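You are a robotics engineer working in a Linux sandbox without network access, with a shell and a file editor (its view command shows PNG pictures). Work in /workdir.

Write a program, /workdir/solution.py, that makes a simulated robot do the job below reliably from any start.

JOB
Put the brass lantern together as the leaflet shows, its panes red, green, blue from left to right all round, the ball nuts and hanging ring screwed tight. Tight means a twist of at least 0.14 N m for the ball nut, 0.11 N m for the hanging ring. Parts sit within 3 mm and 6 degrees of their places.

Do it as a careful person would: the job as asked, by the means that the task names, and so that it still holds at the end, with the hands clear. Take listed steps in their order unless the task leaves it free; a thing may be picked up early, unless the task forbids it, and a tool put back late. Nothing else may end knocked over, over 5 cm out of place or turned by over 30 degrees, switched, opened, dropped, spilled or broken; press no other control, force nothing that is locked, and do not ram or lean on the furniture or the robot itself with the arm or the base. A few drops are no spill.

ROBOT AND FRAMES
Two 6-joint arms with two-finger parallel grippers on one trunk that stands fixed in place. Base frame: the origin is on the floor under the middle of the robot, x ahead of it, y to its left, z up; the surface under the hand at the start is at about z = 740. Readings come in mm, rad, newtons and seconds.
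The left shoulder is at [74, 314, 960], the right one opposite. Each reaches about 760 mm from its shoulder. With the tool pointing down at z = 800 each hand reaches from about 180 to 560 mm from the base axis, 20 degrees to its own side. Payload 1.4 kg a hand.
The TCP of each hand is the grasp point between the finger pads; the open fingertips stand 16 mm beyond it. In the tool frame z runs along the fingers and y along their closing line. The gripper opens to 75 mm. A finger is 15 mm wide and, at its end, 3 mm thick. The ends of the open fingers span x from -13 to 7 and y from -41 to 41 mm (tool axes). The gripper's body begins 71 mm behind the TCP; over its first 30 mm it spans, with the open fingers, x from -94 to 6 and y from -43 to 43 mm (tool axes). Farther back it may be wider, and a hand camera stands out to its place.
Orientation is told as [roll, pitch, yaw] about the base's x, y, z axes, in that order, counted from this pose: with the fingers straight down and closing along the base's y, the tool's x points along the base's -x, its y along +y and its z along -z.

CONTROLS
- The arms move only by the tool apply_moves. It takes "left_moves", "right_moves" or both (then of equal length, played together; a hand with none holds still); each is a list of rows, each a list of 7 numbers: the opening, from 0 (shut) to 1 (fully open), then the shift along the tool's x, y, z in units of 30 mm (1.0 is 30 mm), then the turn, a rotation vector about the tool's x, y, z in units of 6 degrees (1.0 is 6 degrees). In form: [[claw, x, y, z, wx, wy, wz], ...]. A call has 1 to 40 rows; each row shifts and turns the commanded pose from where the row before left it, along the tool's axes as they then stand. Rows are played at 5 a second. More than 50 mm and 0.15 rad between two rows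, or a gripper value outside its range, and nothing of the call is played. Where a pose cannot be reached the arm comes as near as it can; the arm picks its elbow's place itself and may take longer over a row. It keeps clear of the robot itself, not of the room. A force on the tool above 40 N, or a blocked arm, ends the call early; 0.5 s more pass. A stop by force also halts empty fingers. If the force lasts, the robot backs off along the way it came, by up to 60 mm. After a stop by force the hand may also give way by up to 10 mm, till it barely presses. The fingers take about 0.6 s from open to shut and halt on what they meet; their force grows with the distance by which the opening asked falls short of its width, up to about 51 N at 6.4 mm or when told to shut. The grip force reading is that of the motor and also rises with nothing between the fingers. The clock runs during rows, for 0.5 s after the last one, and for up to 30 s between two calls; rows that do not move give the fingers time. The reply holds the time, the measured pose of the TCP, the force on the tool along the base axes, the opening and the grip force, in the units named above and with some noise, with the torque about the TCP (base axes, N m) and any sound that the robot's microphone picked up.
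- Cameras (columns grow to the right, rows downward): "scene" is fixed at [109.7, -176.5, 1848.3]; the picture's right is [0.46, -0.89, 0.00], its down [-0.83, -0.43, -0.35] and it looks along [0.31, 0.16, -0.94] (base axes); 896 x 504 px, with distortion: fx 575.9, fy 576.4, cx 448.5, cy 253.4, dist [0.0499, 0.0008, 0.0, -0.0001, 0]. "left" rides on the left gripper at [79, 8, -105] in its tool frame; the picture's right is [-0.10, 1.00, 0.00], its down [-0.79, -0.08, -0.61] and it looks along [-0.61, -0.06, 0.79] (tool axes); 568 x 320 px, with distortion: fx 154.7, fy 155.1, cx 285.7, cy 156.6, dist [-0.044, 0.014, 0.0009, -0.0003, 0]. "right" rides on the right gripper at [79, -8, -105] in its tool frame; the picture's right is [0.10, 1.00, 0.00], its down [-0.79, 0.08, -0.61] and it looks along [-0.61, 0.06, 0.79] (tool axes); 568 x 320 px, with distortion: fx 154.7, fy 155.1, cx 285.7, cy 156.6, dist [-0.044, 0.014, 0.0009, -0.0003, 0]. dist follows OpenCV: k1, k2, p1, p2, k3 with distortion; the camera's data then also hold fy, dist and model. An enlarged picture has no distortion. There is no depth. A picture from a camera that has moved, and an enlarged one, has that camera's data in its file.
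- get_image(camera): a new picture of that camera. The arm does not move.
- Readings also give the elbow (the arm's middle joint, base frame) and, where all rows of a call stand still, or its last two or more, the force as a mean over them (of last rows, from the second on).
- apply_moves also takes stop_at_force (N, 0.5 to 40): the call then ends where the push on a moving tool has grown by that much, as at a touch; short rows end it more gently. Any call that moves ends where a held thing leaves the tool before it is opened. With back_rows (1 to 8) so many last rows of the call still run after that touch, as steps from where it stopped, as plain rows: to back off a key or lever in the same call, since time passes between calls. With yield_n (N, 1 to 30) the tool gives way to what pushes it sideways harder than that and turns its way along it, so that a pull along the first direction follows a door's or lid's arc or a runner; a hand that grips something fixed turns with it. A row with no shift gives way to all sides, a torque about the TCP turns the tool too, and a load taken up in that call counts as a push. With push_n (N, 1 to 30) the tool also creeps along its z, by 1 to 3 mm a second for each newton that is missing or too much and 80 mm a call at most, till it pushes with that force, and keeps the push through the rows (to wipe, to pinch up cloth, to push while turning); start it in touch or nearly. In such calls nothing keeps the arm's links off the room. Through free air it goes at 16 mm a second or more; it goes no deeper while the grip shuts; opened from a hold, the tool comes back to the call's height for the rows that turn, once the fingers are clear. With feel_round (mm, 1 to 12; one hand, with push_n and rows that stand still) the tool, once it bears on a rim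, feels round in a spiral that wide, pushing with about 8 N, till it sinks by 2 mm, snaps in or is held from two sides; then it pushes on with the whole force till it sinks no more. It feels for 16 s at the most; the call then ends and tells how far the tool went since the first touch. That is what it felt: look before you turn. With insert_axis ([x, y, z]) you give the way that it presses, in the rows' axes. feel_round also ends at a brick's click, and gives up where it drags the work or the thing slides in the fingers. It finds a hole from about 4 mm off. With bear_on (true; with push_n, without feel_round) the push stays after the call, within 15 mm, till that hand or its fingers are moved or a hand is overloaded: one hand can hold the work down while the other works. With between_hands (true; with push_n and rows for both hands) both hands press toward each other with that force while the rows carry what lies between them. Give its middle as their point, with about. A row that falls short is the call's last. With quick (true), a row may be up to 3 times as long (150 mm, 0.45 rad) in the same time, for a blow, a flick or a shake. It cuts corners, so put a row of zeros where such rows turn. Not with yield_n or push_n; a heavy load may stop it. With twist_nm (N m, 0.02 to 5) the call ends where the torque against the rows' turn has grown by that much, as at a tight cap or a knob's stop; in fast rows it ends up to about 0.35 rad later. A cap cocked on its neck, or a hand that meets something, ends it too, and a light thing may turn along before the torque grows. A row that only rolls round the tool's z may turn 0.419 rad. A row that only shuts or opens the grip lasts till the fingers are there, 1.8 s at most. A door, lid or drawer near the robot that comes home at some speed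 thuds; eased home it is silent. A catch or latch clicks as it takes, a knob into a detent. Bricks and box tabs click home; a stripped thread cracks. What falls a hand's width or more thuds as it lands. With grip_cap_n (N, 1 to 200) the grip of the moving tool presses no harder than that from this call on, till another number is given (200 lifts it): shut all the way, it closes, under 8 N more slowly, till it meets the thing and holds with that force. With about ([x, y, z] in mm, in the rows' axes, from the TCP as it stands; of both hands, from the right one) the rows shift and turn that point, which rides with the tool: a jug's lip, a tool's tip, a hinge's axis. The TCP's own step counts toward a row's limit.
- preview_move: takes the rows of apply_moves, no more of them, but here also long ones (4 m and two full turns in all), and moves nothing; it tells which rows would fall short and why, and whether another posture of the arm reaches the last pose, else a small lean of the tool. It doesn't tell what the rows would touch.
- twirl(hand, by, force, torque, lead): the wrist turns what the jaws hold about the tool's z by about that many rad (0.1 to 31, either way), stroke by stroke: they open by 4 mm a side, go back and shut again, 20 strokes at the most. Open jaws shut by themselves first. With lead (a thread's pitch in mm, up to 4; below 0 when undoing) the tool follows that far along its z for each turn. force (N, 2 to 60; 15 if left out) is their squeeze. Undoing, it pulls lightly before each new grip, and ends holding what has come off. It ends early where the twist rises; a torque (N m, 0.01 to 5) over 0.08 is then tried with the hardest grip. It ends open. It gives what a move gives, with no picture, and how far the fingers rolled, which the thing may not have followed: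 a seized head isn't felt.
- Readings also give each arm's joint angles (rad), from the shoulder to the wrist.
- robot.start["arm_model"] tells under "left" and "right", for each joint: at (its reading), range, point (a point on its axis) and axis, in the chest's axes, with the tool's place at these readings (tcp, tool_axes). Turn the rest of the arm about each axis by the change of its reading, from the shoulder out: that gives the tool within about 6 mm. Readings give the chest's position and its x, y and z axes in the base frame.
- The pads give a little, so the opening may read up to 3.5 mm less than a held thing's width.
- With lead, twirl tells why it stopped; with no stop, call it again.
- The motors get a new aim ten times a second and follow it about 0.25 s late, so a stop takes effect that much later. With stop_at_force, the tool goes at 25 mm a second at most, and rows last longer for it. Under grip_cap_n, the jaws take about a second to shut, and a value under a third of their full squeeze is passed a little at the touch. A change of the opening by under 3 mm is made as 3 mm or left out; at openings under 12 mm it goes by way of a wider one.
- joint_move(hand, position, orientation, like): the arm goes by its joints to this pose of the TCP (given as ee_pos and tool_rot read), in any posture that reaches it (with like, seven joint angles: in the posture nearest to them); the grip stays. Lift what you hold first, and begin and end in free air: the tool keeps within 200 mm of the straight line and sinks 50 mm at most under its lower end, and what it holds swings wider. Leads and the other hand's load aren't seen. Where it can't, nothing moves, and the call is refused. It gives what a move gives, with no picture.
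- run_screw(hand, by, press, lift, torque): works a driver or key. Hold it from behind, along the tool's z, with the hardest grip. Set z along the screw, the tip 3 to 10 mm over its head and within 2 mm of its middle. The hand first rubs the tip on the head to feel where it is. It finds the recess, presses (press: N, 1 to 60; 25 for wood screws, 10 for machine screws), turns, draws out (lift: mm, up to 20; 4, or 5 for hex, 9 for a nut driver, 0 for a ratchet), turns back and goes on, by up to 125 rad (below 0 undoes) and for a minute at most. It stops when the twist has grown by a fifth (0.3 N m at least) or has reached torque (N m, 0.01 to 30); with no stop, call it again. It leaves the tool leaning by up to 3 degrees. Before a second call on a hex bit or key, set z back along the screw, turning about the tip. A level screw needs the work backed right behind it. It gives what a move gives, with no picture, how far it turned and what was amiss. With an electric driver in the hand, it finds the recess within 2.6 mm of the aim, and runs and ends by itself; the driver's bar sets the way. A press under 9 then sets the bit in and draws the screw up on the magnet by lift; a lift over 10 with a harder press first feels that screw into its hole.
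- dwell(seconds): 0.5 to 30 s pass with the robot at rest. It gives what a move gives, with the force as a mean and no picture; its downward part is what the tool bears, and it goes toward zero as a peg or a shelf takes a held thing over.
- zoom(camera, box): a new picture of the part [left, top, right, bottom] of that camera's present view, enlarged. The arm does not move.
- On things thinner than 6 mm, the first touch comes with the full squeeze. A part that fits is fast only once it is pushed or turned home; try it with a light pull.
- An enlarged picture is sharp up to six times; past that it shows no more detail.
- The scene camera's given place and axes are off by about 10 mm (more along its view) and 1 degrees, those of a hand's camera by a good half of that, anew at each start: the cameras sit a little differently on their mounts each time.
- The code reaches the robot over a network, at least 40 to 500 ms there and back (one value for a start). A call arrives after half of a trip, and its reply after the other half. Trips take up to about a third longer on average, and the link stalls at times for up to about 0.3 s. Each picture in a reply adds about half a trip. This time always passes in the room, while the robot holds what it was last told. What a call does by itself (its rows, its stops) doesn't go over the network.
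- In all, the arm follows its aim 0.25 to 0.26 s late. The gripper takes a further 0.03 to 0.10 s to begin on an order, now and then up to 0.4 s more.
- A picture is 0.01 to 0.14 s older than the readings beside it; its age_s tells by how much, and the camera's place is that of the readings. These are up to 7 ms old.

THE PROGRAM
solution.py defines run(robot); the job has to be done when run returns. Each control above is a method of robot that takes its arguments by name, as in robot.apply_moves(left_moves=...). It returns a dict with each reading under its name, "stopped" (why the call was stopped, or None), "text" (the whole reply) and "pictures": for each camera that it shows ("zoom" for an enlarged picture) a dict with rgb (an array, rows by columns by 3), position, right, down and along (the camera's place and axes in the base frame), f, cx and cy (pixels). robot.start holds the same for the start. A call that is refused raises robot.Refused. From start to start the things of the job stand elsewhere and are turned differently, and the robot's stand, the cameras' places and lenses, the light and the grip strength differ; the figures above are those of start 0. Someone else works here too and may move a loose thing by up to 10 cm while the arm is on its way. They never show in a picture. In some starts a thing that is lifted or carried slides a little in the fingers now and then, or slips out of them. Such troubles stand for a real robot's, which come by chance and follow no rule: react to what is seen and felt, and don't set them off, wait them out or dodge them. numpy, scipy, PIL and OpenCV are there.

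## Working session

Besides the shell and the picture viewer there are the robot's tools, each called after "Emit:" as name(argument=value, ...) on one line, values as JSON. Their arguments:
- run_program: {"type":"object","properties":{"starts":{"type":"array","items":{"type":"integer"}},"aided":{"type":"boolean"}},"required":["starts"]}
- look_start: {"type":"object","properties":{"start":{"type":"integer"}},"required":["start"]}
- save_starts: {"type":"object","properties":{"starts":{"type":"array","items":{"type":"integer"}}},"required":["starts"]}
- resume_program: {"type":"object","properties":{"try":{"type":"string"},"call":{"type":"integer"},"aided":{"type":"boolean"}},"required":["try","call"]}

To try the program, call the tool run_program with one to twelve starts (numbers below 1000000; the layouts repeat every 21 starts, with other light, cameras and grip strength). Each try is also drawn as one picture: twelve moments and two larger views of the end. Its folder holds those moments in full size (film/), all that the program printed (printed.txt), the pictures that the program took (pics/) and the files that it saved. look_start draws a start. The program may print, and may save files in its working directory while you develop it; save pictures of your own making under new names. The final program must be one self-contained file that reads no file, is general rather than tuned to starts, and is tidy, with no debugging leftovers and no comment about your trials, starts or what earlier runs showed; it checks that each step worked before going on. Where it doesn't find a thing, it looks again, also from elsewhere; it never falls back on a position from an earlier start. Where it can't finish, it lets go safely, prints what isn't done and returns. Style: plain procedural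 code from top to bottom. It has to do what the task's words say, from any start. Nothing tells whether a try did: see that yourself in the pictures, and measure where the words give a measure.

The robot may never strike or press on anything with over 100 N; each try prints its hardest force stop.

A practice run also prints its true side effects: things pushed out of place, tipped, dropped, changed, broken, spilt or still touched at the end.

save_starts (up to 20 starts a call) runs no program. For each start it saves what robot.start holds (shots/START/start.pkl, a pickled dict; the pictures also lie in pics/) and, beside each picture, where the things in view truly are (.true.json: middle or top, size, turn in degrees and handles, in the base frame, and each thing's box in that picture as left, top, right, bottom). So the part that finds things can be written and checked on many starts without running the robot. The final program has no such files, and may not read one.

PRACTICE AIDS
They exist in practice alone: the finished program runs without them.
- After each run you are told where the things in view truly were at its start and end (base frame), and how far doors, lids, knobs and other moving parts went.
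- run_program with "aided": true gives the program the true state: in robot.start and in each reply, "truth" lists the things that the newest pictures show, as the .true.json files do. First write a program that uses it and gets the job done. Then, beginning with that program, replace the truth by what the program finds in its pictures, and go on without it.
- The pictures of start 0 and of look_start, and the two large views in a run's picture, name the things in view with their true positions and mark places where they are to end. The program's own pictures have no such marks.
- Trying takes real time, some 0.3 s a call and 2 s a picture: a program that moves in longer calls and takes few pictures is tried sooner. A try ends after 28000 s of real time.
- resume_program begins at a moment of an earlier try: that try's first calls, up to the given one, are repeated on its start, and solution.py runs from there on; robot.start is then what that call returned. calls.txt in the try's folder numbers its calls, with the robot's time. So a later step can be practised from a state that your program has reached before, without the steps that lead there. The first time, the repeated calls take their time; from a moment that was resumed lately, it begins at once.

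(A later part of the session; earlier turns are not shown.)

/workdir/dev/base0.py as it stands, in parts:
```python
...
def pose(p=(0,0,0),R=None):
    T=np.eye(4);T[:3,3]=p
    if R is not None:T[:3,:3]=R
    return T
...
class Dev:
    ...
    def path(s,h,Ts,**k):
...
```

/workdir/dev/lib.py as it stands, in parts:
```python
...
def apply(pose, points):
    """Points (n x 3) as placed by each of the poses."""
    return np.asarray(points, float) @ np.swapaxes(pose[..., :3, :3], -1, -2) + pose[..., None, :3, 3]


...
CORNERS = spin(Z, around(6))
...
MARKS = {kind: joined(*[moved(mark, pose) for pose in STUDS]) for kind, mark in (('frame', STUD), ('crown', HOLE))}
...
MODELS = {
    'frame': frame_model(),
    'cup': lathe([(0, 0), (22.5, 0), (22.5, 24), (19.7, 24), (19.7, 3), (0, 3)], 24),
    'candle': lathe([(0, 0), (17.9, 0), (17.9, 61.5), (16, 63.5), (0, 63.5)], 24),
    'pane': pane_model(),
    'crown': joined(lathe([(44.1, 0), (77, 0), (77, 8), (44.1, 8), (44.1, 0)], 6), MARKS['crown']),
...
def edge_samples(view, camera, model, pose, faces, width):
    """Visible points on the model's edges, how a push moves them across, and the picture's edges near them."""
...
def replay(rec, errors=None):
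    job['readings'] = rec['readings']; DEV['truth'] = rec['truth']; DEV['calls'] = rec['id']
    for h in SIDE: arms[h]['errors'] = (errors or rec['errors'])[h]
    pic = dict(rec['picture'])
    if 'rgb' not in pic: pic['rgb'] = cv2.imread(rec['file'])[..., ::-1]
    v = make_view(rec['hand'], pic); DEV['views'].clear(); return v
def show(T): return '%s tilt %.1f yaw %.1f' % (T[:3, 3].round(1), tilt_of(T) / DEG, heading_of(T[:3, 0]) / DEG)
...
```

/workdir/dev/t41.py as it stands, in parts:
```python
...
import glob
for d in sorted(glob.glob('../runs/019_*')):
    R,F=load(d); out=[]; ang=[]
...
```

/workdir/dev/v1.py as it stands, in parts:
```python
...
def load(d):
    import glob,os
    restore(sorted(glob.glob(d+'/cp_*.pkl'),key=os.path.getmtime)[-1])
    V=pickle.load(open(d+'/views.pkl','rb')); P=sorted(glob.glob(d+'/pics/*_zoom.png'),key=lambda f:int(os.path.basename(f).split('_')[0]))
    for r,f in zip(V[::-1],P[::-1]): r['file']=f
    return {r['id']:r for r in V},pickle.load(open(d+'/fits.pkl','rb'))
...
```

```bash
cd /workdir/dev; cat log.py; cat e10.py; cat tools.py; cat dog.py; cat mk.sh; cat ed.py; cat odd.sh
```

```text
# ---- logging wrappers
DEV['fits'] = []; DEV['lag'] = []; DEV['start'] = int(_os2.getcwd().split('start')[-1].split('_')[0]) if 'start' in _os2.getcwd() else -1
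def _wrap(name, after):
    f = globals()[name]
    def g(*a, **k):
        r = f(*a, **k)
        try: after(r, *a, **k)
        except Exception as e: print('log error', name, repr(e))
        return r
    globals()[name] = g
def _n(v): return ' '.join('%.1f' % x for x in v)
def _s(v): return '/'.join('%d' % (100 * x) for x in np.ravel(v))
_fit = fit
def fit(views, bodies, *a, **k):
    before = [{x: b[x] for x in ('pose', 'pivot', 'sigma')} for b in bodies]
    _fit(views, bodies, *a, **k)
    kinds = [next((n for n, m in MODELS.items() if m['faces'] is b['model']['faces']), 'lantern') for b in bodies]
    DEV['fits'].append(dict(by=_sy._getframe(1).f_code.co_name, ids=[v['id'] for v in views], kinds=kinds, before=before, after=[b['pose'] for b in bodies],
        scores=[b['score'] for b in bodies], each=[b['scores'] for b in bodies], seats=[(p['kind'], p['seat']) for p in job['parts'] if 'seat' in p], args=(a, k)))
_wrap('match', lambda r, *a: DEV.update(match=r))
_wrap('measure', lambda r, *a: DEV.setdefault('ms', []).append((DEV['calls'] - 1, r[0], dict(r[1], pose=r[1]['pose'].copy()), DEV['fits'][-1]['by'] == 'search_near')))
_locate = locate
def locate(h, p):
    c = DEV['calls']; b = middle_of(p); _locate(h, p)
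    say('located', p['kind'], _n(middle_of(p)), 't%.0f' % (tilt_of(p['pose']) / DEG), 'off %.0f' % norm(middle_of(p) - b), _s(DEV['match']['scores']), 'SEARCHED' if DEV['calls'] - c > 5 else '')
_wrap('grasp', lambda r, h, p, g, w: say('grasp' if r else 'GRASP FAILED', h[0], p['kind'], 'gap %.1f' % gap(h), _s(DEV['fits'][-1]['scores']), 'nudge', _n(DEV['nudge']), 'fit', _n(six(inv(DEV['fits'][-1]['before'][0]['pose']) @ DEV['fits'][-1]['after'][0])), 'p%.0f' % (180 - tilt_of(tool_pose(h)) / DEG)))
_wrap('shift_to_edges', lambda r, *a: DEV.update(nudge=r))
_wrap('put_down', lambda r, h, rest: say('put down', r, show(rest)))
_wrap('pull_frame', lambda r, s: say('pulled', s.round(), show(job['frame']['pose'])))
def _ms(seat):
    for c, b, f, s in DEV.pop('ms', []): print('    ', c, _n(six(inv(b['pose'] @ seat) @ f['pose'])), '|', _s(b['scores'] + f['scores']), 'WIDE' if s else '')
def _rel(r, h, p, seat, place, *a): say('SEATED' if r else 'NOT SEATED', p['kind']); _ms(seat)
_wrap('release', _rel)
for _m in ('travel', 'take_viewpoint', 'lift', 'set_in', 'sight_frame', 'glide'):
    _wrap(_m, lambda r, *a, _m=_m, **k: r or say('failed:', _m, a[0], 'from', _sy._getframe(2).f_code.co_name))
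_steer = steer
def steer(hand, part, seat, heights):
    g = part['grip']; r = _steer(hand, part, seat, heights)
    say('steer', 'grip change', _n(six(g @ inv(part['grip']))), '' if r is not None else 'FAILED'); _ms(seat)
    return r
_install = install
def install(part, seat):
    DEV['n'] += 1; checkpoint('%d%s' % (DEV['n'], part['kind'])); _install(part, seat); save_views()
_height_over = height_over; DEV['hs'] = []
def height_over(hand, place):
    h = _height_over(hand, place); e = six(inv(place) @ held_pose(hand)).round(1)
    if not DEV['hs'] or DEV['hs'][-1][0] != DEV['calls']: DEV['hs'].append((DEV['calls'], '%.1f(%.1f %.1f F%.0f)' % (h, e[0], e[1], job['readings'][hand + '_wrist_force'][2])))
    return h
def _hs(name):
    def f(r, *a):
        if name == 'lower' or not r: say(name, r, ' '.join(x[1] for x in DEV['hs'])); DEV['hs'].clear()
    return f
_wrap('enter', _hs('enter')); _wrap('lower', _hs('lower'))
_wrap('tighten', lambda r, h, *a: say('tighten %.2f' % r, ' '.join(DEV.pop('tw', []))))
def _sc(r, h, p, seat, place): say('screw', r, ' '.join(DEV.pop('tw', []))); _ms(seat)
_wrap('screw', _sc)
_wrap('roll', lambda r, h, p, a, b, z, **k: b < a and DEV.setdefault('tw', []).append(('%.1f/' % z if z != -0.5 else '') + '%d%s' % (100 * twist_felt(h), '' if r else '!')))
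_lead = lead
def lead(h, q, f):
    DEV.setdefault('dr', []).append('F%s W%s' % (f.round().astype(int).tolist(), np.round(job['readings'][h + '_wrist_force']).astype(int).tolist())); return _lead(h, q, f)
_drag = drag
def drag(h, step):
    s = tool_pose(h); _drag(h, step); say('drag', step.round(), 'went', (tool_pose(h) - s)[:3, 3].round(), 'turn', six(inv(s) @ tool_pose(h))[3:].round(), ' '.join(DEV.pop('dr')).replace(' ', '').replace('F', ' F'))
_run = run; _get_ready = get_ready
def get_ready():
    _get_ready()
    for h in SIDE: print(h, _n(np.degrees(arms[h]['errors'][:6])), '|', _n(arms[h]['errors'][6:9]), '|', _n(arms[h]['errors'][12:15]))
def run(robot):
    try: _run(robot)
    finally:
        say('end'); save_views(); print(' ' * 2400 + '.')

# ================================================================ development only
import pickle as _pk, time as _tm, os as _os2, sys as _sy
np.set_printoptions(precision=2, suppress=True, linewidth=200)
DEV = {'calls': 0, 'views': [], 'truth': {}, 't0': _tm.time(), 'n': 0}
_call = call
def call(control, **a):
    r = _call(control, **a); DEV['calls'] += 1
    if r.get('truth'): DEV['truth'] = r['truth']
    if r.get('stopped') or 'short' in r['text']:
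        print('   !', control, r.get('stopped'), [l for l in r['text'].split('\n') if 'short' in l])
    if r.get('sound'): print('   sound', r['sound'])
    for l in r['text'].split('\n'):
        if 'sound' in l or 'heard' in l: print('   ~', l)
    return r
_make_view = make_view
def make_view(hand, picture):
    v = _make_view(hand, picture); v['rgb'] = picture['rgb']; v['id'] = DEV['calls']; v['truth'] = DEV['truth']
    DEV['views'].append({'hand': hand, 'picture': {k: x for k, x in picture.items() if k != 'rgb'}, 'id': v['id'], 'truth': DEV['truth'], 'errors': {h: arms[h]['errors'].copy() for h in SIDE},
                         'readings': {k: x for k, x in job['readings'].items() if k not in ('pictures', 'text', 'arm_model', 'truth')}})
    return v
def say(*a): print('[%d %.0fs r%.0f c%.0f]' % (DEV['calls'], job['readings']['t'], _tm.time() - DEV['t0'], _tm.process_time()), *a, flush=True)
def overlay(view, items, scale=1, gamma=.7):
    img = cv2.resize((255 * (view['rgb'][..., ::-1] / 255.) ** gamma).astype(np.uint8), None, fx=scale, fy=scale, interpolation=cv2.INTER_CUBIC)
    if not items: return img
    C = inv(view['camera']); faces = apply(C, np.concatenate([apply(T, m['faces']) for m, T in items] + [view['blinds']]))
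    for m, T in items:
        p, _ = outline(m, C @ T, 4 / scale * norm((C @ T)[:3, 3]) / view['lens'][0, 0]); p = p[p[:, 2] > 20]
        u = ((project(view['lens'], p) + .5) * scale - .5).round().astype(int); k = (u >= 0).all(1) & (u < img.shape[1::-1]).all(1)
        k[k] = ~hidden(p[k], faces); img[u[k, 1], u[k, 0]] = (255, 255, 0)
    return img
def sheet(ims, c, path='/tmp/a.png'):
    h = max(i.shape[0] for i in ims); w = max(i.shape[1] for i in ims)
    ims = [np.pad(i, ((0, h - i.shape[0]), (0, w - i.shape[1]), (0, 0))) for i in ims]; ims += [ims[0] * 0] * (-len(ims) % c)
    cv2.imwrite(path, np.vstack([np.hstack(ims[i:i + c]) for i in range(0, len(ims), c)]))
def checkpoint(name):
    say('checkpoint', name)
    _pk.dump(({k: v for k, v in job.items() if k != 'robot'}, arms, DEV['calls']), open('cp_%s.pkl' % name, 'wb'))
def restore(path, robot=None):
    DEV['dir'] = _os2.path.dirname(path); j, a, n = _pk.load(open(path, 'rb')); job.clear(); job.update(j); arms.update(a); DEV['calls'] = n; job['robot'] = robot
    if robot is not None: print('restored at call', n, 'offset', np.array(robot.start['left_ee_pos']) - job['readings']['left_ee_pos'] if 'left_ee_pos' in robot.start else None)
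def save_views(): _pk.dump(DEV['views'], open('views.pkl', 'wb')); _pk.dump(DEV.get('fits'), open('fits.pkl', 'wb')); _pk.dump(DEV.get('lag'), open('lag.pkl', 'wb'))
def replay(rec, errors=None):
    job['readings'] = rec['readings']; DEV['truth'] = rec['truth']; DEV['calls'] = rec['id']
    for h in SIDE: arms[h]['errors'] = (errors or rec['errors'])[h]
    pic = dict(rec['picture'])
    if 'rgb' not in pic: pic['rgb'] = cv2.imread(rec['file'])[..., ::-1]
    v = make_view(rec['hand'], pic); DEV['views'].clear(); return v
def show(T): return '%s tilt %.1f yaw %.1f' % (T[:3, 3].round(1), tilt_of(T) / DEG, heading_of(T[:3, 0]) / DEG)
def six(T): return untwist(T) / np.r_[1, 1, 1, DEG, DEG, DEG]
NAMES = {'frame': 'lantern frame', 'pane': 'lantern pane', 'cup': 'candle cup', 'candle': 'lantern candle', 'crown': 'crown plate', 'dome': 'lantern dome', 'nut': 'ball nut', 'ring': 'hanging ring'}
def versus(truth, parts=None):
    f = [t for t in truth if t['name'] == NAMES['frame']][0]; F = job['frame']['pose']
    dy = (np.radians(f['yaw']) - heading_of(F[:3, 0]) + PI / 3) % (2 * PI / 3) - PI / 3
    W = shift(*f['centre'][:2]) @ spin(Z, dy) @ shift(-F[0, 3], -F[1, 3]); out = ['frame yaw %.1f' % (dy / DEG)]
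    for p in parts or job['parts'][1:]:
        c = apply(W @ pose_of(p), MODELS[p['kind']]['faces'].reshape(-1, 3)); c = (c.min(0) + c.max(0)) / 2
        ts = [t for t in truth if t['name'] == NAMES[p['kind']]]
        if not ts: out.append(p['kind'] + ' ?'); continue
        t = min(ts, key=lambda t: norm(t['centre'] - c))
        out.append('%s%s %s t%.0f/%s' % (p['kind'], p['colour'][0] if p['kind'] == 'pane' else '', (c - t['centre']).round().astype(int).tolist(), tilt_of(pose_of(p)) / DEG, t.get('tilt', '')))
    return '; '.join(out)
import threading as _th, os as _os, signal as _sg, sys as _sys, faulthandler as _fh
_LIMIT=LIMIT
def _bark(*a): raise TimeoutError('watchdog')
try:
    _sg.signal(_sg.SIGALRM,_bark);_sg.alarm(_LIMIT)
except Exception as _e: print('no alarm',_e)
_fh.dump_traceback_later(_LIMIT+40,exit=True,file=open('hang.txt','w'))
#!/bin/bash
# mk.sh LIMIT extra.py : development build
cd /workdir/dev; cat src/*.py tools.py > lib.py
[ -n "$2" ] && (echo LIMIT=$1; cat dog.py lib.py ${@:2}) > ../solution.py; python3 -m py_compile lib.py ../solution.py
def sub(f,a,b):
    f='/workdir/dev/src/'+{'1':'10_geometry','2':'20_models','3':'30_arm','4':'40_plan','5':'50_vision','6':'60_find','7':'70_grip','8':'80_build','9':'90_main'}[str(f)]+'.py'
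    s=open(f).read(); assert s.count(a)==1,(f,a,s.count(a)); open(f,'w').write(s.replace(a,b))
#!/bin/bash
# odd.sh RUN : the unusual lines of each try
for d in /workdir/runs/$1_start*; do echo "== $(basename $d)"; grep -n -i -E "fail|NOT SEATED|SEARCHED|   !|   ~|False|Stopped|error|Traceback" $d/printed.txt | grep -v "torque grew" | sed 's/; the commanded pose.*//; s/ r[0-9]* c[0-9]*\]/]/' | cut -c1-${2:-150}; done
```

```bash
cd /workdir/dev; cat e10.py; echo ----; cat e13.py; echo ----; cat v1.py; echo ---; cat mock.py | head -60; echo ---; cat t43.py; ls /workdir/runs | tail -30
```

```text
_run = run; _get_ready = get_ready
def get_ready():
    _get_ready()
    for h in SIDE: print(h, _n(np.degrees(arms[h]['errors'][:6])), '|', _n(arms[h]['errors'][6:9]), '|', _n(arms[h]['errors'][12:15]))
def run(robot):
    try: _run(robot)
    finally:
        say('end'); save_views(); print(' ' * 2400 + '.')
----
def drop(part, seat, rows):
    hand = 'left' if part['kind'] in ('pane', 'nut', 'ring') else 'right'
    park(other(hand)); locate(hand, part)
    if not pick_for(hand, part, seat): return say('no pick')
    seats = seats_like(part['kind'], seat); seat = seats[seat_costs(hand, part, seats, part['grip'][None])[0].argmin()]
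    c = plan(hand, joints_for(hand, shift(z=4) @ job['frame']['pose'] @ hover(part['kind'], seat, STAGES[part['kind']][0]) @ part['grip']))
    goals = [q for a, b in zip(c, c[1:]) for q in paced(hand, np.linspace(a, b, 40), .6)]
    play(hand, goals[:rows]); say('DROP', part['kind'], show(held_pose(hand)))
    set_fingers(hand, abs(part['width'] + SPARE), grip_cap_n=200); arms[hand]['part'] = None; call('dwell', seconds=2)
    glide(hand, shift(z=60) @ goal_pose(hand)); park(hand)
def run(robot):
    restore('/workdir/runs/019_start20/cp_1cup.pkl', robot)
    drop(parts_of('cup')[0], shift(z=FLOOR), 5); drop(parts_of('candle')[0], shift(z=FLOOR + 3), 5)
    for k, p in enumerate(sorted(parts_of('pane'), key=lambda p: p['pose'][0, 3])[:2]): drop(p, SIDES[0] @ shift(SLOT, 0, FLOOR) @ spin(Z, PI / 2), 5)
    drop(parts_of('crown')[0], shift(z=POST_TOP), 5); drop(parts_of('dome')[0], shift(z=POST_TOP), 5)
    for h, y in (('left', 280), ('right', -280)):
        s = np.array([450, y, 760.]); take_viewpoint(h, s, 350, (-1, 0, 1.7), .2); snap(h, s, 200)
----
"""v1.py RUNDIR scale cols ids... : overlays of the fits that used these views"""
from lib import *
import pickle,sys
def load(d):
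    import glob,os
    restore(sorted(glob.glob(d+'/cp_*.pkl'),key=os.path.getmtime)[-1])
    V=pickle.load(open(d+'/views.pkl','rb')); P=sorted(glob.glob(d+'/pics/*_zoom.png'),key=lambda f:int(os.path.basename(f).split('_')[0]))
    for r,f in zip(V[::-1],P[::-1]): r['file']=f
    return {r['id']:r for r in V},pickle.load(open(d+'/fits.pkl','rb'))
def models(f): return [joined(MODELS['frame'],*[moved(MODELS[k],s) for k,s in f['seats']]) if k=='lantern' else MODELS[k] for k in f['kinds']]
if __name__=='__main__':
    R,F=load('../runs/'+sys.argv[1]); ims=[]
    for i in sys.argv[4:]:
        raw=i.endswith('r'); i=int(i.rstrip('r')); v=replay(R[i]); f=[f for f in F if i in f['ids']]
        im=overlay(v,[] if raw or not f else list(zip(models(f[-1]),f[-1]['after'])),float(sys.argv[2])); cv2.putText(im,str(i),(5,20),0,.6,(0,255,255),2); ims.append(im)
    sheet(ims,int(sys.argv[3]))
---
"""planning-only dry run: ideal arm with errors, vision replaced by the truth"""
import sys,json,glob,pickle,time,traceback
import lib
from lib import *
class Bot:
    def __init__(s,start):
        s.start=start; s.r={k:v for k,v in start.items() if k not in('pictures','arm_model')}; s.r.update(text='',stopped=None); s.pose={}
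    def apply_moves(s,left_moves=None,right_moves=None,**o):
        for h,m in (('left',left_moves),('right',right_moves)):
            if m:
                job['readings']=s.r; T=read_pose(h)
                for row in m:
                    assert norm(row[1:4])*30<=50 and norm(row[4:])*6*DEG<=(.45 if o.get('quick') else .15),row
                    T=T@twist(np.array(row[1:])*np.repeat([30,6*DEG],3))
                s.r=dict(s.r); s.r[h+'_ee_pos']=T[:3,3]; s.r[h+'_tool_rot']=Rotation.from_matrix((T@inv(DOWN))[:3,:3]).as_euler('xyz')
                s.r[h+'_grip_width']=(m[-1][0]*75 or W['w']) if W['w']>0 or abs(m[-1][0]*75+W["w"]-6)>.1 else -W['w']; s.r[h+'_moment']=[0,0,.35]; s.r['t']+=len(m)*.2+.7
        return s.r
    def twirl(s,**o): return s.r
W={'w':0}
def truth(n):
    T={}
    for f in glob.glob(f'../shots/{n}/pics/*.true.json'):
        d=json.load(open(f)); d=d if isinstance(d,list) else d['things']
        for t in d: T[(t['name'],tuple(t['centre']))]=t
    return list(T.values())
def fake_fit(views,bodies,*a,**k):
    for b in bodies:b['score']=.6;b['scores']=[.6,.6];b['pose']=b['pose'].copy()
_grasp=lib.grasp
def grasp(hand,part,grip,width):
    if part['kind']=='pane' and abs(grip[2,1])>.01: log('skew%.0f'%(grip[2,1]/DEG))
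    W['w']=width; part['kind']=='ring' and log('w%d/%.0f'%(width,abs((part['pose']@grip)[2,1])/DEG)); r=_grasp(hand,part,grip,width)
    if not r: log('GRASP-FAIL',part['kind'])
    return r
LOG=[]
def log(*a): LOG.append(' '.join(str(x) for x in a))
def wrap(name):
    f=getattr(lib,name)
    def g(*a,**k):
        r=f(*a,**k)
        if r is False or (r is None and name in('bring_over','plan')): log(name+'-FAIL',a[0],W.get('kind'))
        elif name in('stand_up',): log('up%.0f'%(tilt_of(a[1]['pose'])/DEG))
        elif name=='pull_frame': log('pull',job['frame']['pose'][:2,3].round())
        return r
    setattr(lib,name,g)
for n in('stand_up','take_viewpoint','bring_over','pull_frame','plan'): wrap(n)
def match(views,part,*a,**k):
    P=part['pose']
    if part['kind']=='ring' and P[0,3]<480 and tilt_of(P)>1 and P[2,3]<770: P=shift(*middle_of(part)[:2])@grounded('ring',spin(Z,heading_of(P[:3,2]))@spin(Y,103*DEG)@spin(Z,PI/2),TABLE)
    if 0.05<tilt_of(P)<0.6 and P[2,3]<748 : P=shift(*P[:2,3],TABLE)@spin(Z,heading_of(P[:3,0]))
    return {'pose':P,'score':.6}
lib.fit=fake_fit; lib.snap=lambda *a:{}; lib.others_masked=lambda v,p:v; lib.match=match; lib.grasp=grasp; lib.shift_to_edges=lambda *a:np.zeros(3)
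lib.sight_frame=lambda h,c:lib.take_viewpoint(h,middle_of(job['frame']),280,unit(shoulder(h)[:3,3]-middle_of(job['frame']))+Z*.6,.6)
_inst=lib.install
def inst(part,seat):
    W['kind']=part['kind']; log('|'+part['kind'][:2])
    try:_inst(part,seat)
    except RuntimeError as e:
        log('ERROR',e,middle_of(part).round()); part['seat']=seat
        for h in SIDE: arms[h]['part']=None
lib.install=inst
---
import mock,lib,sys
from mock import *
_w=lib.watch
def w(hand,target,face):
    r=_w(hand,target,face)
    if face is not None:
        v=camera_pose(hand,read_joints(hand))[:3,3]-target
        log('a%.0f e%.0f d%.0f'%(np.degrees(np.arcsin(abs(unit(v)@face))),np.degrees(np.arcsin(unit(v)[2])),norm(v)))
    return r
lib.watch=w
for n in sys.argv[2:]: dry(int(n),int(sys.argv[1]))
017_start45
017_start47
017_start49
017_start52
017_start56
019_start20
019_start46
019_start48
019_start50
019_start51
019_start53
019_start55
019_start57
019_start58
019_start59
019_start60
019_start73
020_start20
021_start100
021_start101
021_start102
021_start103
021_start104
021_start105
021_start106
021_start107
021_start108
021_start109
021_start110
021_start111
```

View /workdir/start0/pics/000_scene.png

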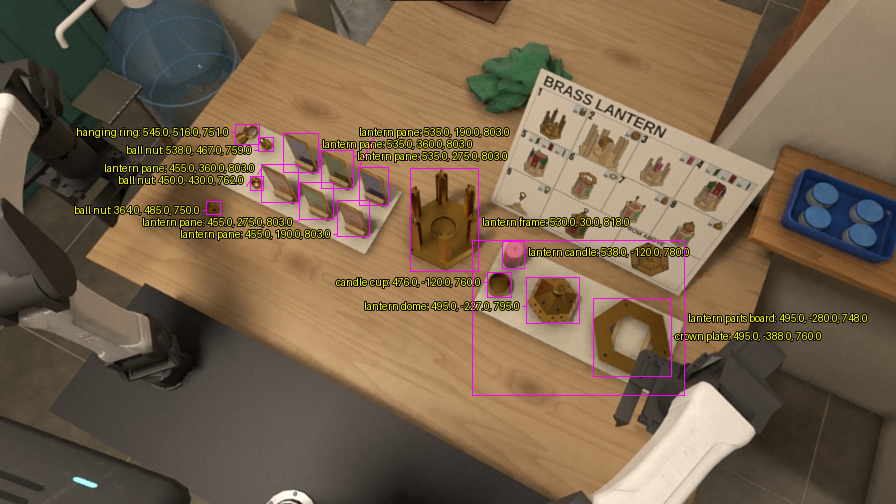

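```bash
cd /workdir/runs; grep -v '^    ' 021_start110/printed.txt | tail -25 | cut -c1-260; echo; grep -v '^    ' 021_start101/printed.txt | tail -14 | cut -c1-260; echo; grep -v '^    ' 021_start107/printed.txt | sed -n 1,40p | cut -c1-260; ls 020_start20 020_start20/film; cat 020_start20/printed.txt | cut -c1-200
```

```text
[530 1123s r1367 c77] grasp l nut gap 20.4 59 nudge -0.9 0.2 -0.6 fit -0.0 -0.2 0.8 0.1 -0.0 0.0 p1
[540 1141s r1390 c79] steer grip change -0.4 -0.2 1.1 0.1 -1.0 0.0 
[541 1145s r1394 c79] lower True 14.9(-0.2 0.5 F2) 5.2(-0.3 -0.7 F18)
   ! apply_moves stopped in row 5 (left hand): the torque grew by the amount asked; the commanded pose is now the measured one []
[603 1288s r1599 c81] tighten 0.32 4.5/0 4.2/1 3.6/2 3.0/3 2.4/3 1.6/-6 1.0/2 0.4/2 -0.2/1 -0.8/1 -1.4/-16! 11 13 15 14 32
[603 1288s r1599 c81] screw True 
[605 1291s r1602 c81] SEATED nut
[605 1291s r1602 c81] checkpoint 12nut
[610 1303s r1612 c81] located nut 522.1 382.0 763.8 t2 off 3 62/63 
[616 1317s r1622 c82] grasp l nut gap 21.0 58 nudge -0.9 0.5 -0.3 fit -0.2 -0.5 -0.1 -1.0 0.7 -0.0 p1
[629 1341s r1654 c84] steer grip change 0.2 0.9 1.5 -0.6 0.0 0.0 
[630 1345s r1657 c84] lower True 12.6(0.5 -0.1 F1) 5.1(-0.1 0.2 F9)
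   ! apply_moves stopped in row 10 (left hand): the torque grew by the amount asked; the commanded pose is now the measured one []
[693 1484s r1872 c87] tighten 0.32 4.5/0 4.2/3 3.6/0 3.0/0 2.4/3 1.7/4 1.1/0 0.5/0 -0.1/2 -0.5/3 -1.0/-15! 14 12 21 18 22 32
[693 1484s r1872 c87] screw True 
[695 1488s r1876 c87] SEATED nut
[695 1488s r1876 c87] checkpoint 13dome
[700 1500s r1886 c88] located dome 450.6 -260.5 795.5 t0 off 3 60/64 
[707 1514s r1898 c88] grasp r dome gap 20.8 63 nudge 0.5 -0.2 0.0 fit 0.3 0.5 -0.2 0.2 -0.3 0.2 p29
   ! apply_moves stopped in row 8 (right hand): the held thing left the tool; the commanded pose is now the measured one []
   ~ heard: thud
[710 1521s r1907 c89] failed: travel right from bring_over
[710 1521s r1907 c89] failed: set_in right from install
Stopped: not found: dome. Not built in: dome, ring.
[824 1737s r2092 c99] end

[282 572s r765 c62] located pane 540.9 145.9 800.5 t0 off 2 61/60 
[289 585s r775 c62] grasp l pane gap 4.2 66 nudge -2.1 -0.6 1.2 fit -1.6 -0.1 0.9 -0.0 -0.4 0.1 p22
[305 609s r810 c64] steer grip change -1.9 -1.6 2.5 -0.4 0.5 0.1 
[309 619s r822 c64] lower True 115.7(0.1 1.0 F-2) 104.9(0.9 -0.4 F1) 66.0(1.7 0.0 F-0) 25.7(1.7 -0.4 F0) 0.2(1.4 -0.2 F1)
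[313 622s r827 c64] SEATED pane
[313 622s r827 c64] checkpoint 7pane
[318 635s r837 c65] located pane 459.7 144.1 802.3 t0 off 3 62/57 
[325 648s r847 c65] grasp l pane gap 4.3 67 nudge -1.2 2.7 -2.4 fit -2.4 0.6 -0.3 0.2 -0.4 0.5 p5
[338 666s r878 c67] steer grip change 0.1 -1.0 4.6 -0.1 0.6 -1.4 
[342 676s r890 c67] lower True 116.0(-0.2 0.5 F-1) 104.2(0.1 0.1 F0) 64.6(0.1 0.0 F1) 24.0(0.5 -0.3 F-1) 0.3(0.1 0.5 F9)
[346 679s r896 c68] NOT SEATED pane
[346 679s r896 c68] failed: set_in left from install
Stopped: not found: pane. Not built in: crown, dome, pane, pane, ring, nut, nut, nut.
[459 872s r1065 c78] end

[58 132s r203 c35] grasp l frame gap 24.0 66 nudge 0.0 0.0 0.0 fit -0.1 -0.5 -0.2 0.0 0.1 -0.1 p17
[66 148s r224 c35] drag [-228.    0.    0.] went [-231.   -0.    2.] turn [-0.  1. -1.]  F[-4,0,6]W[5,-4,2] F[-3,1,6]W[14,-10,-10] F[-3,1,6]W[13,-10,-11] F[-3,2,6]W[6,-3,-11] F[-3,2,6]W[7,-6,-11] F[-2,2,6]W[6,-7,-12] F[-2,3,6]W[7,-7,-11]
[70 157s r235 c37] pulled [-228.    0.    0.] [305.7 -28.7 740. ] tilt 0.0 yaw 3.0
[78 172s r251 c39] grasp l frame gap 24.0 64 nudge -0.1 -1.1 -0.3 fit -0.5 0.1 -0.8 0.2 0.3 0.1 p17
[83 181s r262 c39] drag [-26. 129.   0.] went [-31. 129.   1.] turn [-1. -0.  2.]  F[-1,4,6]W[2,0,2] F[-1,4,6]W[2,-4,-11] F[-1,3,6]W[7,-6,-12] F[-1,3,6]W[3,-5,-10]
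[87 188s r269 c41] pulled [-26. 129.   0.] [296.1  89.3 740. ] tilt 0.0 yaw 23.6
[96 204s r287 c43] grasp l frame gap 24.0 63 nudge -1.6 -0.2 -0.1 fit -1.0 0.4 0.8 0.1 0.6 0.4 p40
[99 208s r293 c43] drag [-16.  11.   0.] went [-14.   9.  -0.] turn [ 1.  1. -1.]  F[-3,2,6]W[0,1,0] F[-3,2,6]W[6,0,-8]
[103 214s r300 c44] pulled [-16.  11.   0.] [286.9  96.9 740. ] tilt 0.0 yaw 29.0
left -1.0 0.6 0.5 3.9 -1.4 -0.9 | 9.6 0.7 -2.3 | -3.4 3.0 0.5
right 0.5 0.0 0.6 -2.8 -0.6 -0.5 | -9.6 -0.7 2.0 | 0.3 1.6 5.4
[121 260s r350 c50] checkpoint 1cup
[126 270s r359 c50] located cup 451.9 -213.0 761.0 t1 off 4 61/62 
[135 286s r374 c50] grasp r cup gap 28.8 59 nudge 0.1 1.5 -0.1 fit -0.8 0.2 0.9 -0.0 -0.2 -0.0 p15
[151 307s r405 c52] steer grip change 0.7 0.2 -1.6 0.0 0.0 0.0 
[152 309s r407 c52] lower True 10.4(0.6 0.4 F1) 0.7(0.2 0.5 F4)
[156 313s r415 c52] NOT SEATED cup
[156 313s r415 c52] failed: set_in right from install
Stopped: not found: cup. Not built in: crown, dome, cup, candle, pane, pane, pane, pane, pane, pane, ring, nut, nut, nut.
[269 496s r620 c63] end
020_start20:
calls.txt
film
film.png
hang.txt
pics
printed.txt
solution.py

020_start20/film:
00_0s.png
01_27s.png
02_55s.png
03_84s.png
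04_99s.png
05_145s.png
06_173s.png
07_218s.png
08_263s.png
09_327s.png
10_383s.png
11_455s.png
restored at call 107 offset [ 0.   0.  -0.2]
[112 259s r175 c1] located cup 441.8 -171.5 760.6 t1 off 4 62/59 
[118 272s r185 c1] grasp r cup gap 26.6 60 nudge -0.3 0.5 -0.4 fit -0.3 0.1 0.5 -0.4 -0.1 -0.0 p15
[120 276s r189 c1] DROP cup [ 446.6 -100.8  831.3] tilt 4.9 yaw 14.6
[129 294s r203 c2] located candle 560.2 -168.9 779.8 t1 off 4 59/62 
[136 305s r212 c2] grasp r candle gap 35.0 62 nudge -0.1 1.5 -0.0 fit -1.0 -0.1 0.9 -0.3 -0.1 -0.0 p18
[138 309s r217 c2] DROP candle [513.1 -79.  818.6] tilt 0.9 yaw 13.5
[147 327s r232 c3] located pane 451.1 139.2 800.7 t0 off 2 60/61 
[155 341s r242 c3] grasp l pane gap 4.1 68 nudge -1.5 0.1 -0.0 fit -1.2 0.2 -0.2 0.1 -0.2 -0.5 p17
[157 345s r248 c3] DROP pane [425.6 122.8 848.2] tilt 4.8 yaw 105.5
   ~ heard: thud
[166 363s r263 c4] located pane 451.4 223.8 800.7 t0 off 2 64/65 
[172 374s r271 c4] grasp l pane gap 4.3 69 nudge -1.1 -0.5 0.8 fit -0.6 0.2 -0.5 -0.1 -0.1 -0.5 p17
[174 379s r277 c5] DROP pane [396.8 187.1 852.8] tilt 2.4 yaw 106.4
   ~ heard: thud
[183 396s r291 c5] located crown 483.2 -441.1 758.4 t0 off 2 69/71 
[190 406s r300 c5] grasp r crown gap 27.8 68 nudge 0.0 0.6 0.3 fit 0.3 -0.3 -0.9 0.1 -0.2 0.1 p1
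[192 411s r305 c6] DROP crown [ 521.5 -379.2  864.3] tilt 6.2 yaw 44.6
[201 426s r317 c6] located dome 485.5 -275.5 794.4 t0 off 5 55/60 
[208 437s r324 c6] grasp r dome gap 20.9 58 nudge 0.6 0.3 0.9 fit -0.3 -0.2 -0.1 -0.2 -0.1 -0.3 p29
[210 441s r328 c7] DROP dome [ 498.  -184.3  838.2] tilt 4.0 yaw 18.0
```

```bash
cd /workdir/dev; sed -n 60,120p mock.py; ls; tail -5 ../runs/020_start20/calls.txt | cut -c1-200
```

```text
lib.install=inst
import os
if os.environ.get('ONLY'):
    _in=lib.install_next
    def in2(kind,seat,colour=None):
        if kind in os.environ['ONLY']: return _in(kind,seat,colour)
        next(p for p in parts_of(kind,colour) if 'seat' not in p)['seat']=seat
    lib.install_next=in2
def dry(n,seed):
    rnd=np.random.default_rng(seed+100*n); st=pickle.load(open(f'../shots/{n}/start.pkl','rb')); job.clear(); LOG.clear()
    set_up(Bot(st)); t0=time.time()
    for h in SIDE: arms[h]['errors']=rnd.normal(size=18)*ERROR_SIZES*.4; arms[h]['errors'][3]=rnd.choice([-4.5,-2,2,4.5])*DEG
    T=truth(n); cols=['red','green','red','blue','green','blue']; inv_={v:k for k,v in NAMES.items()}
    T.sort(key=lambda t:(t['name']!='lantern frame',t['centre'][0],t['centre'][1]))
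    for t in T:
        k=inv_.get(t['name'])
        if not k: continue
        R=spin(Z,rnd.uniform(0,2*PI))@spin(Y,t['tilt']*DEG)@spin(Z,PI/2) if t['tilt']>3 else spin(Z,t['yaw']*DEG)
        P=at(t['centre'])@R@shift(z=-HEIGHT[k]/2)
        if k=='ring' and t['tilt']>3 and seed%2: P=P@spin(Z,rnd.uniform(-.6,.6))
        if k=='frame': job['frame']['pose']=on_table(*t['centre'][:2],t['yaw']*DEG); job['parts'].append(job['frame'])
        else: job['parts'].append(dict(kind=k,colour=cols.pop(0) if k=='pane' else 'brass',pose=P))
    try:
        job['room']=[]
        for h in SIDE: park(h)
        map_room(); fetch_frame(); assemble()
    except Exception: log(traceback.format_exc()[-600:])
    print(n,'q4',[round(arms[h]['errors'][3]/DEG) for h in SIDE],' '.join(LOG),'sim %.0f cpu %.0f'%(job['readings']['t'],time.time()-t0),flush=True)
if __name__=='__main__':
    for n in sys.argv[2:]: dry(int(n),int(sys.argv[1]))
__pycache__
base0.py
dog.py
e1.py
e10.py
e11.py
e12.py
e13.py
e2.py
e3.py
e4.py
e5.py
e6.py
e7.py
e8.py
e9.py
ed.py
eng0.py
fit2.pkl
k0.py
lib.py
log.py
mk.sh
mock.py
odd.sh
sfit.py
shift_to_edges.txt
src
src_014
src_015
src_016
src_017
src_019
t1.py
t10.py
t11.py
t12.py
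t13.py
t14.py
t15.py
t16.py
t17.py
t18.py
t19.py
t2.py
t20.py
t21.py
t22.py
t23.py
t24.py
t25.py
t26.py
t27.py
t28.py
t29.py
t3.py
t30.py
t31.py
t32.py
t33.py
t34.py
t35.py
t36.py
t37.py
t38.py
t39.py
t4.py
t40.py
t41.py
t42.py
t43.py
t44.py
t5.py
t6.py
t7.py
t8.py
t9.py
tints.pkl
tools.py
v1.py
214 449.9 s apply_moves
215 452.2 s apply_moves
216 452.4 s zoom
217 455.0 s apply_moves
218 455.2 s zoom
```

```bash
cd /workdir/dev; cp -r src src_021; cat > t45.py <<'E'
from v1 import *
import glob,os
out=[]
for d in sorted(glob.glob('../runs/019_*')+glob.glob('../runs/021_*')):
    try: R,F=load(d)
    except Exception as e: print(d,e); continue
    fs=[f for f in F if f['kinds']==['crown'] and f['by']=='match' and len(f['ids'])==2 and f['seats']]
    if not fs: continue
    f=max(fs,key=lambda f:f['scores'][0]); views=[replay(R[i]) for i in f['ids']]; pose=f['after'][0]; sup=[]
    for turned in (pose,pose@CORNERS[1]):
        values=[]
        for view in views:
            faces = apply(inv(view['camera']), np.concatenate([apply(turned, MODELS['crown']['faces']), view['blinds']]))
            _, _, offsets, weights = edge_samples(view, view['camera'], MARKS['crown'], turned, faces, 4)
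            values.extend((weights * (abs(offsets) < 2.5)).max(1))
        sup.append((round(sum(values)/(len(values)+5),2),len(values)))
    print(os.path.basename(d),show(pose),sup,[round(x['scores'][0],2) for x in fs],f['ids'])
E
python3 t45.py; python3 - <<'E'
import json,glob
r=[]
for n in range(21):
    for f in glob.glob(f'/workdir/shots/{n}/pics/*scene*.true.json'):
        d=json.load(open(f)); d=d if isinstance(d,list) else d['things']
        r+=[(n,t['yaw']) for t in d if t['name']=='crown plate']
print(r)
E
```

```text
019_start20 [ 483.1 -439.9  754.9] tilt 0.3 yaw 29.5 [(np.float32(0.61), 44), (np.float32(0.07), 44)] [np.float64(0.71), np.float64(0.71)] [381, 383]
019_start46 [ 493.7 -441.8  755.8] tilt 0.4 yaw 32.2 [(np.float32(0.61), 45), (np.float32(0.01), 45)] [np.float64(0.73), np.float64(0.73)] [415, 417]
019_start48 [ 487.4 -442.4  756.5] tilt 0.4 yaw 29.4 [(np.float32(0.7), 44), (np.float32(0.02), 44)] [np.float64(0.72), np.float64(0.72)] [368, 370]
019_start50 [ 502.  -393.8  756.9] tilt 0.6 yaw 31.3 [(np.float32(0.63), 48), (np.float32(0.04), 48)] [np.float64(0.73), np.float64(0.73)] [492, 494]
019_start51 [ 491.1 -378.9  754.8] tilt 0.6 yaw 30.3 [(np.float32(0.58), 34), (np.float32(0.06), 41)] [np.float64(0.7), np.float64(0.7)] [453, 455]
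019_start53 [ 513.  -490.2  756.2] tilt 0.6 yaw 30.6 [(np.float32(0.82), 47), (np.float32(0.0), 42)] [np.float64(0.72), np.float64(0.72)] [425, 427]
019_start55 [ 487.4 -396.4  756. ] tilt 0.5 yaw 32.7 [(np.float32(0.72), 47), (np.float32(0.0), 39)] [np.float64(0.71), np.float64(0.71)] [414, 416]
019_start57 [ 490.7 -492.9  757.5] tilt 0.3 yaw 29.6 [(np.float32(0.79), 43), (np.float32(0.04), 42)] [np.float64(0.71), np.float64(0.71)] [415, 417]
019_start58 [ 492.9 -435.7  756.1] tilt 0.4 yaw 30.1 [(np.float32(0.58), 40), (np.float32(0.02), 47)] [np.float64(0.73), np.float64(0.73)] [375, 377]
019_start59 [ 513.  -431.1  756.1] tilt 0.2 yaw 30.2 [(np.float32(0.66), 46), (np.float32(0.01), 38)] [np.float64(0.73), np.float64(0.73)] [400, 402]
019_start60 [ 499.5 -389.3  756.6] tilt 0.5 yaw 29.7 [(np.float32(0.54), 46), (np.float32(0.02), 45)] [np.float64(0.69), np.float64(0.69)] [408, 410]
019_start73 [ 529.7 -499.3  756.9] tilt 0.5 yaw 30.2 [(np.float32(0.62), 44), (np.float32(0.03), 44)] [np.float64(0.69), np.float64(0.69)] [421, 423]
021_start100 [ 492.6 -435.8  755.9] tilt 0.3 yaw 30.3 [(np.float32(0.59), 36), (np.float32(0.0), 43)] [np.float64(0.7), np.float64(0.7)] [387, 389]
021_start102 [ 498.8 -390.2  756.2] tilt 0.4 yaw 29.9 [(np.float32(0.75), 46), (np.float32(0.0), 41)] [np.float64(0.69), np.float64(0.69)] [404, 406]
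021_start103 [ 493.  -535.2  756.1] tilt 0.1 yaw 28.9 [(np.float32(0.57), 45), (np.float32(0.03), 45)] [np.float64(0.68), np.float64(0.68)] [439, 441]
021_start104 [ 483.5 -439.2  755.2] tilt 0.2 yaw 29.6 [(np.float32(0.61), 40), (np.float32(0.01), 48)] [np.float64(0.68), np.float64(0.68)] [391, 393]
021_start105 [ 501.2 -383.3  755.8] tilt 0.3 yaw 30.3 [(np.float32(0.65), 43), (np.float32(0.0), 43)] [np.float64(0.71), np.float64(0.71)] [361, 363]
021_start106 [ 488.1 -391.6  756. ] tilt 0.4 yaw 29.2 [(np.float32(0.75), 45), (np.float32(0.01), 42)] [np.float64(0.73), np.float64(0.73)] [398, 400]
021_start108 [ 481.1 -439.7  755.9] tilt 0.4 yaw 29.8 [(np.float32(0.68), 45), (np.float32(0.0), 45)] [np.float64(0.71), np.float64(0.71)] [404, 406]
021_start109 [ 493.6 -443.   756.5] tilt 0.4 yaw 32.2 [(np.float32(0.83), 44), (np.float32(0.0), 44)] [np.float64(0.73), np.float64(0.73)] [365, 367]
021_start110 [ 488.1 -438.4  756.2] tilt 0.3 yaw 26.2 [(np.float32(0.65), 46), (np.float32(0.01), 46)] [np.float64(0.75), np.float64(0.75)] [370, 372]
021_start111 [ 488.4 -442.8  756.4] tilt 0.5 yaw 29.6 [(np.float32(0.72), 45), (np.float32(0.04), 46)] [np.float64(0.73), np.float64(0.73)] [417, 419]
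[(0, -90.0), (1, -90.0), (2, -89.0), (3, -90.0), (4, -88.0), (5, -94.0), (6, -90.0), (7, -89.0), (8, -89.0), (9, -90.0), (10, -90.0), (11, -89.0), (12, -90.0), (13, -87.0), (14, -91.0), (15, -90.0), (16, -90.0), (17, -90.0), (18, -90.0), (19, -92.0)]
```

```bash
cd /workdir/dev; cat t44.py; python3 t44.py 2>&1 | cut -c1-170
```

```text
from v1 import *
import glob
for d in sorted(glob.glob('../runs/0[12][791]_start*')):
    try: R,F=load(d)
    except Exception: continue
    fs=[f for f in F if f['by']=='measure' and f['kinds'][1]=='cup']
    if not fs: continue
    out=[]
    for f in fs[-2:]:
        r=R[f['ids'][0]]; job['readings']=r['readings']
        for h in SIDE: arms[h]['errors']=r['errors'][h]
        T=inv(fs[-2]['after'][0])@tool_pose('right')
        out.append('gap %.1f ff %.1f Fz %.0f pos %s head %.0f'%(gap('right'),r['readings']['right_finger_force'],r['readings']['right_wrist_force'][2],T[:3,3].round(),heading_of(T[:3,0])/DEG))
        if f is fs[-2]: out.append('z %s'%np.degrees(np.arcsin((spin(Z,-heading_of(T[:3,0]))@T)[:2,2])).round())
    print(d[8:],' | '.join(out), six(inv(fs[-2]['after'][0])@fs[-1]['after'][0]).round())
017_start33 gap 30.2 ff 0.0 Fz -0 pos [-0. -2. 71.] head -120 | z [-14.  -0.] | gap 17.4 ff 0.2 Fz -2 pos [  1.  -2. 167.] head -120 [ 0.  0.  0.  0.  0. -0.]
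017_start40 gap 28.0 ff 0.1 Fz -0 pos [-1. -2. 69.] head -120 | z [-14.  -0.] | gap 18.0 ff 0.0 Fz 1 pos [  1.  -1. 166.] head -120 [ 0.  1.  0. -0.  0.  0.]
017_start43 gap 29.0 ff 0.1 Fz -2 pos [-2. -2. 69.] head -120 | z [-14.  -0.] | gap 16.1 ff 0.1 Fz -1 pos [  0.  -1. 168.] head -120 [-1.  1. -1.  0.  0.  0.]
017_start45 gap 30.1 ff 0.0 Fz -0 pos [-2. -2. 70.] head -120 | z [-14.   0.] | gap 17.6 ff 0.1 Fz -2 pos [ -4.  -2. 167.] head -120 [-0.  0.  0. -0.  0.  0.]
017_start47 gap 29.2 ff 0.0 Fz -0 pos [-2.  3. 70.] head 120 | z [-14.  -0.] | gap 16.8 ff 0.0 Fz -2 pos [ -1.   0. 168.] head 120 [-0. -1. -0.  0. -0. -0.]
017_start49 gap 29.4 ff 0.1 Fz 2 pos [-1. -3. 70.] head -120 | z [-14.  -0.] | gap 16.4 ff 0.1 Fz -2 pos [ -0.  -2. 169.] head -120 [ 1.  1.  1. -0. -0.  0.]
017_start56 gap 30.3 ff 0.1 Fz -2 pos [-1. -2. 70.] head -120 | z [-14.  -0.] | gap 16.7 ff 0.0 Fz -1 pos [  0.  -0. 168.] head -120 [ 1. -0. -0. -0. -0. -0.]
019_start20 gap 28.1 ff 0.1 Fz -0 pos [-2. -2. 68.] head -120 | z [-14.  -0.] | gap 16.1 ff 0.0 Fz -2 pos [  0.  -1. 163.] head -120 [-1. -0. -1. -0.  0.  0.]
019_start46 gap 29.6 ff 0.1 Fz -2 pos [-2. -3. 68.] head -120 | z [-14.   0.] | gap 16.8 ff 0.0 Fz -2 pos [ -1.  -3. 166.] head -120 [ 1. -0. -0. -0. -0. -0.]
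019_start48 gap 28.7 ff 0.0 Fz 0 pos [-1. -2. 68.] head -120 | z [-14.  -0.] | gap 15.7 ff 0.1 Fz -3 pos [  0.  -1. 164.] head -120 [0. 1. 1. 0. 0. 0.]
019_start50 gap 29.6 ff 0.1 Fz 1 pos [-1. -2. 71.] head -120 | z [-14.  -0.] | gap 17.1 ff 0.0 Fz -1 pos [ -0.  -1. 166.] head -120 [ 0.  0.  0. -0. -0.  0.]
019_start51 gap 29.4 ff 0.1 Fz 0 pos [-1. -3. 73.] head -120 | z [-14.   0.] | gap 17.4 ff 0.0 Fz -1 pos [ -0.  -3. 167.] head -120 [ 0.  1.  1.  0. -0.  0.]
019_start53 gap 30.0 ff 0.1 Fz 1 pos [-0. -4. 70.] head -120 | z [-14.  -0.] | gap 17.1 ff 0.0 Fz -2 pos [ -1.  -3. 163.] head -120 [ 0. -1. -0. -0. -0. -0.]
019_start55 gap 28.6 ff 0.1 Fz 0 pos [ 1. -1. 69.] head -120 | z [-15.  -0.] | gap 16.1 ff 0.1 Fz -2 pos [  1.   0. 166.] head -120 [-0.  1. -0. -0.  0.  0.]
019_start57 gap 30.1 ff 0.1 Fz -2 pos [-1. -3. 71.] head -120 | z [-14.  -0.] | gap 17.6 ff 0.1 Fz -2 pos [ -1.  -4. 170.] head -120 [ 0.  0.  0.  0. -0.  0.]
019_start58 gap 29.4 ff 0.1 Fz -0 pos [-1. -3. 71.] head -120 | z [-14.   0.] | gap 17.1 ff 0.1 Fz -1 pos [ -2.  -3. 166.] head -120 [ 0. -0.  0.  0. -0. -0.]
019_start59 gap 30.2 ff 0.0 Fz -0 pos [-2. -2. 70.] head -120 | z [-14.   0.] | gap 17.1 ff 0.1 Fz -2 pos [ -1.  -3. 167.] head -120 [ 1. -0.  1.  0. -0.  0.]
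019_start60 gap 29.5 ff 0.0 Fz -2 pos [-1.  0. 72.] head -120 | z [-15.  -0.] | gap 18.0 ff 0.0 Fz -1 pos [  0.  -0. 172.] head -120 [-1.  1.  0.  0.  0.  1.]
019_start73 gap 30.8 ff 0.0 Fz -1 pos [-4.  6. 70.] head 120 | z [-14.  -0.] | gap 16.8 ff 0.0 Fz -2 pos [ -5.   6. 169.] head 120 [-0. -0. -0.  0.  0. -0.]
021_start100 gap 27.4 ff 0.1 Fz -0 pos [-2. -2. 67.] head -120 | z [-15.  -0.] | gap 17.5 ff 0.1 Fz -1 pos [ -1.  -0. 163.] head -120 [-0.  1.  0. -0.  0.  0.]
021_start101 gap 30.1 ff 0.0 Fz 0 pos [-1. -3. 69.] head -120 | z [-14.  -0.] | gap 17.3 ff 0.0 Fz -1 pos [ -0.  -2. 164.] head -120 [ 1.  0.  1.  0.  0. -0.]
021_start102 gap 29.7 ff 0.0 Fz 0 pos [-1. -1. 70.] head -120 | z [-14.   0.] | gap 17.0 ff 0.1 Fz -1 pos [ -2.   0. 166.] head -120 [-1.  2.  1. -0.  0.  0.]
021_start103 gap 28.1 ff 0.1 Fz 0 pos [ 0. -1. 69.] head -120 | z [-14.  -0.] | gap 16.6 ff 0.0 Fz -0 pos [  1.   1. 165.] head -120 [ 0.  1.  0. -0. -0.  0.]
021_start104 gap 28.8 ff 0.1 Fz -1 pos [-1. -2. 70.] head -120 | z [-14.   0.] | gap 16.9 ff 0.0 Fz 1 pos [ -0.  -1. 168.] head -120 [ 1.  0.  1.  0. -0. -0.]
021_start105 gap 28.1 ff 0.1 Fz 1 pos [-2. -2. 71.] head -120 | z [-14.   0.] | gap 18.2 ff 0.2 Fz -3 pos [ -1.  -2. 165.] head -120 [ 0.  1.  0.  0. -0.  0.]
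021_start106 gap 29.0 ff 0.1 Fz -2 pos [ 1.  1. 73.] head -120 | z [-14.   0.] | gap 17.1 ff 0.0 Fz -2 pos [  2.   2. 171.] head -120 [ 0.  0.  0. -0.  0. -0.]
021_start107 gap 29.2 ff 0.1 Fz 1 pos [-0.  1. 69.] head 120 | z [-14.   0.] | gap 16.4 ff 18.3 Fz -20 pos [-14.  14. 155.] head 121 [-1.  2. -1.  0.  0.  0.]
021_start108 gap 30.4 ff 0.1 Fz -0 pos [-1. -2. 71.] head -120 | z [-15.  -0.] | gap 16.7 ff 0.0 Fz -2 pos [ -1.  -1. 165.] head -120 [ 0.  0.  1. -0.  0.  0.]
021_start109 gap 30.6 ff 0.0 Fz 2 pos [-1. -2. 70.] head -120 | z [-14.  -0.] | gap 17.5 ff 0.0 Fz -0 pos [ -1.  -1. 166.] head -120 [-0.  1.  1.  0.  0.  0.]
021_start110 gap 29.2 ff 0.1 Fz 1 pos [-1. -2. 70.] head -120 | z [-14.  -0.] | gap 17.0 ff 0.1 Fz -2 pos [  1.  -2. 167.] head -120 [ 1. -0.  0.  0. -0. -0.]
021_start111 gap 28.0 ff 0.0 Fz 1 pos [-2.  2. 68.] head 120 | z [-14.  -0.] | gap 18.0 ff 0.1 Fz -1 pos [ -1.   0. 165.] head 120 [ 0. -0.  0. -0.  0. -0.]
```

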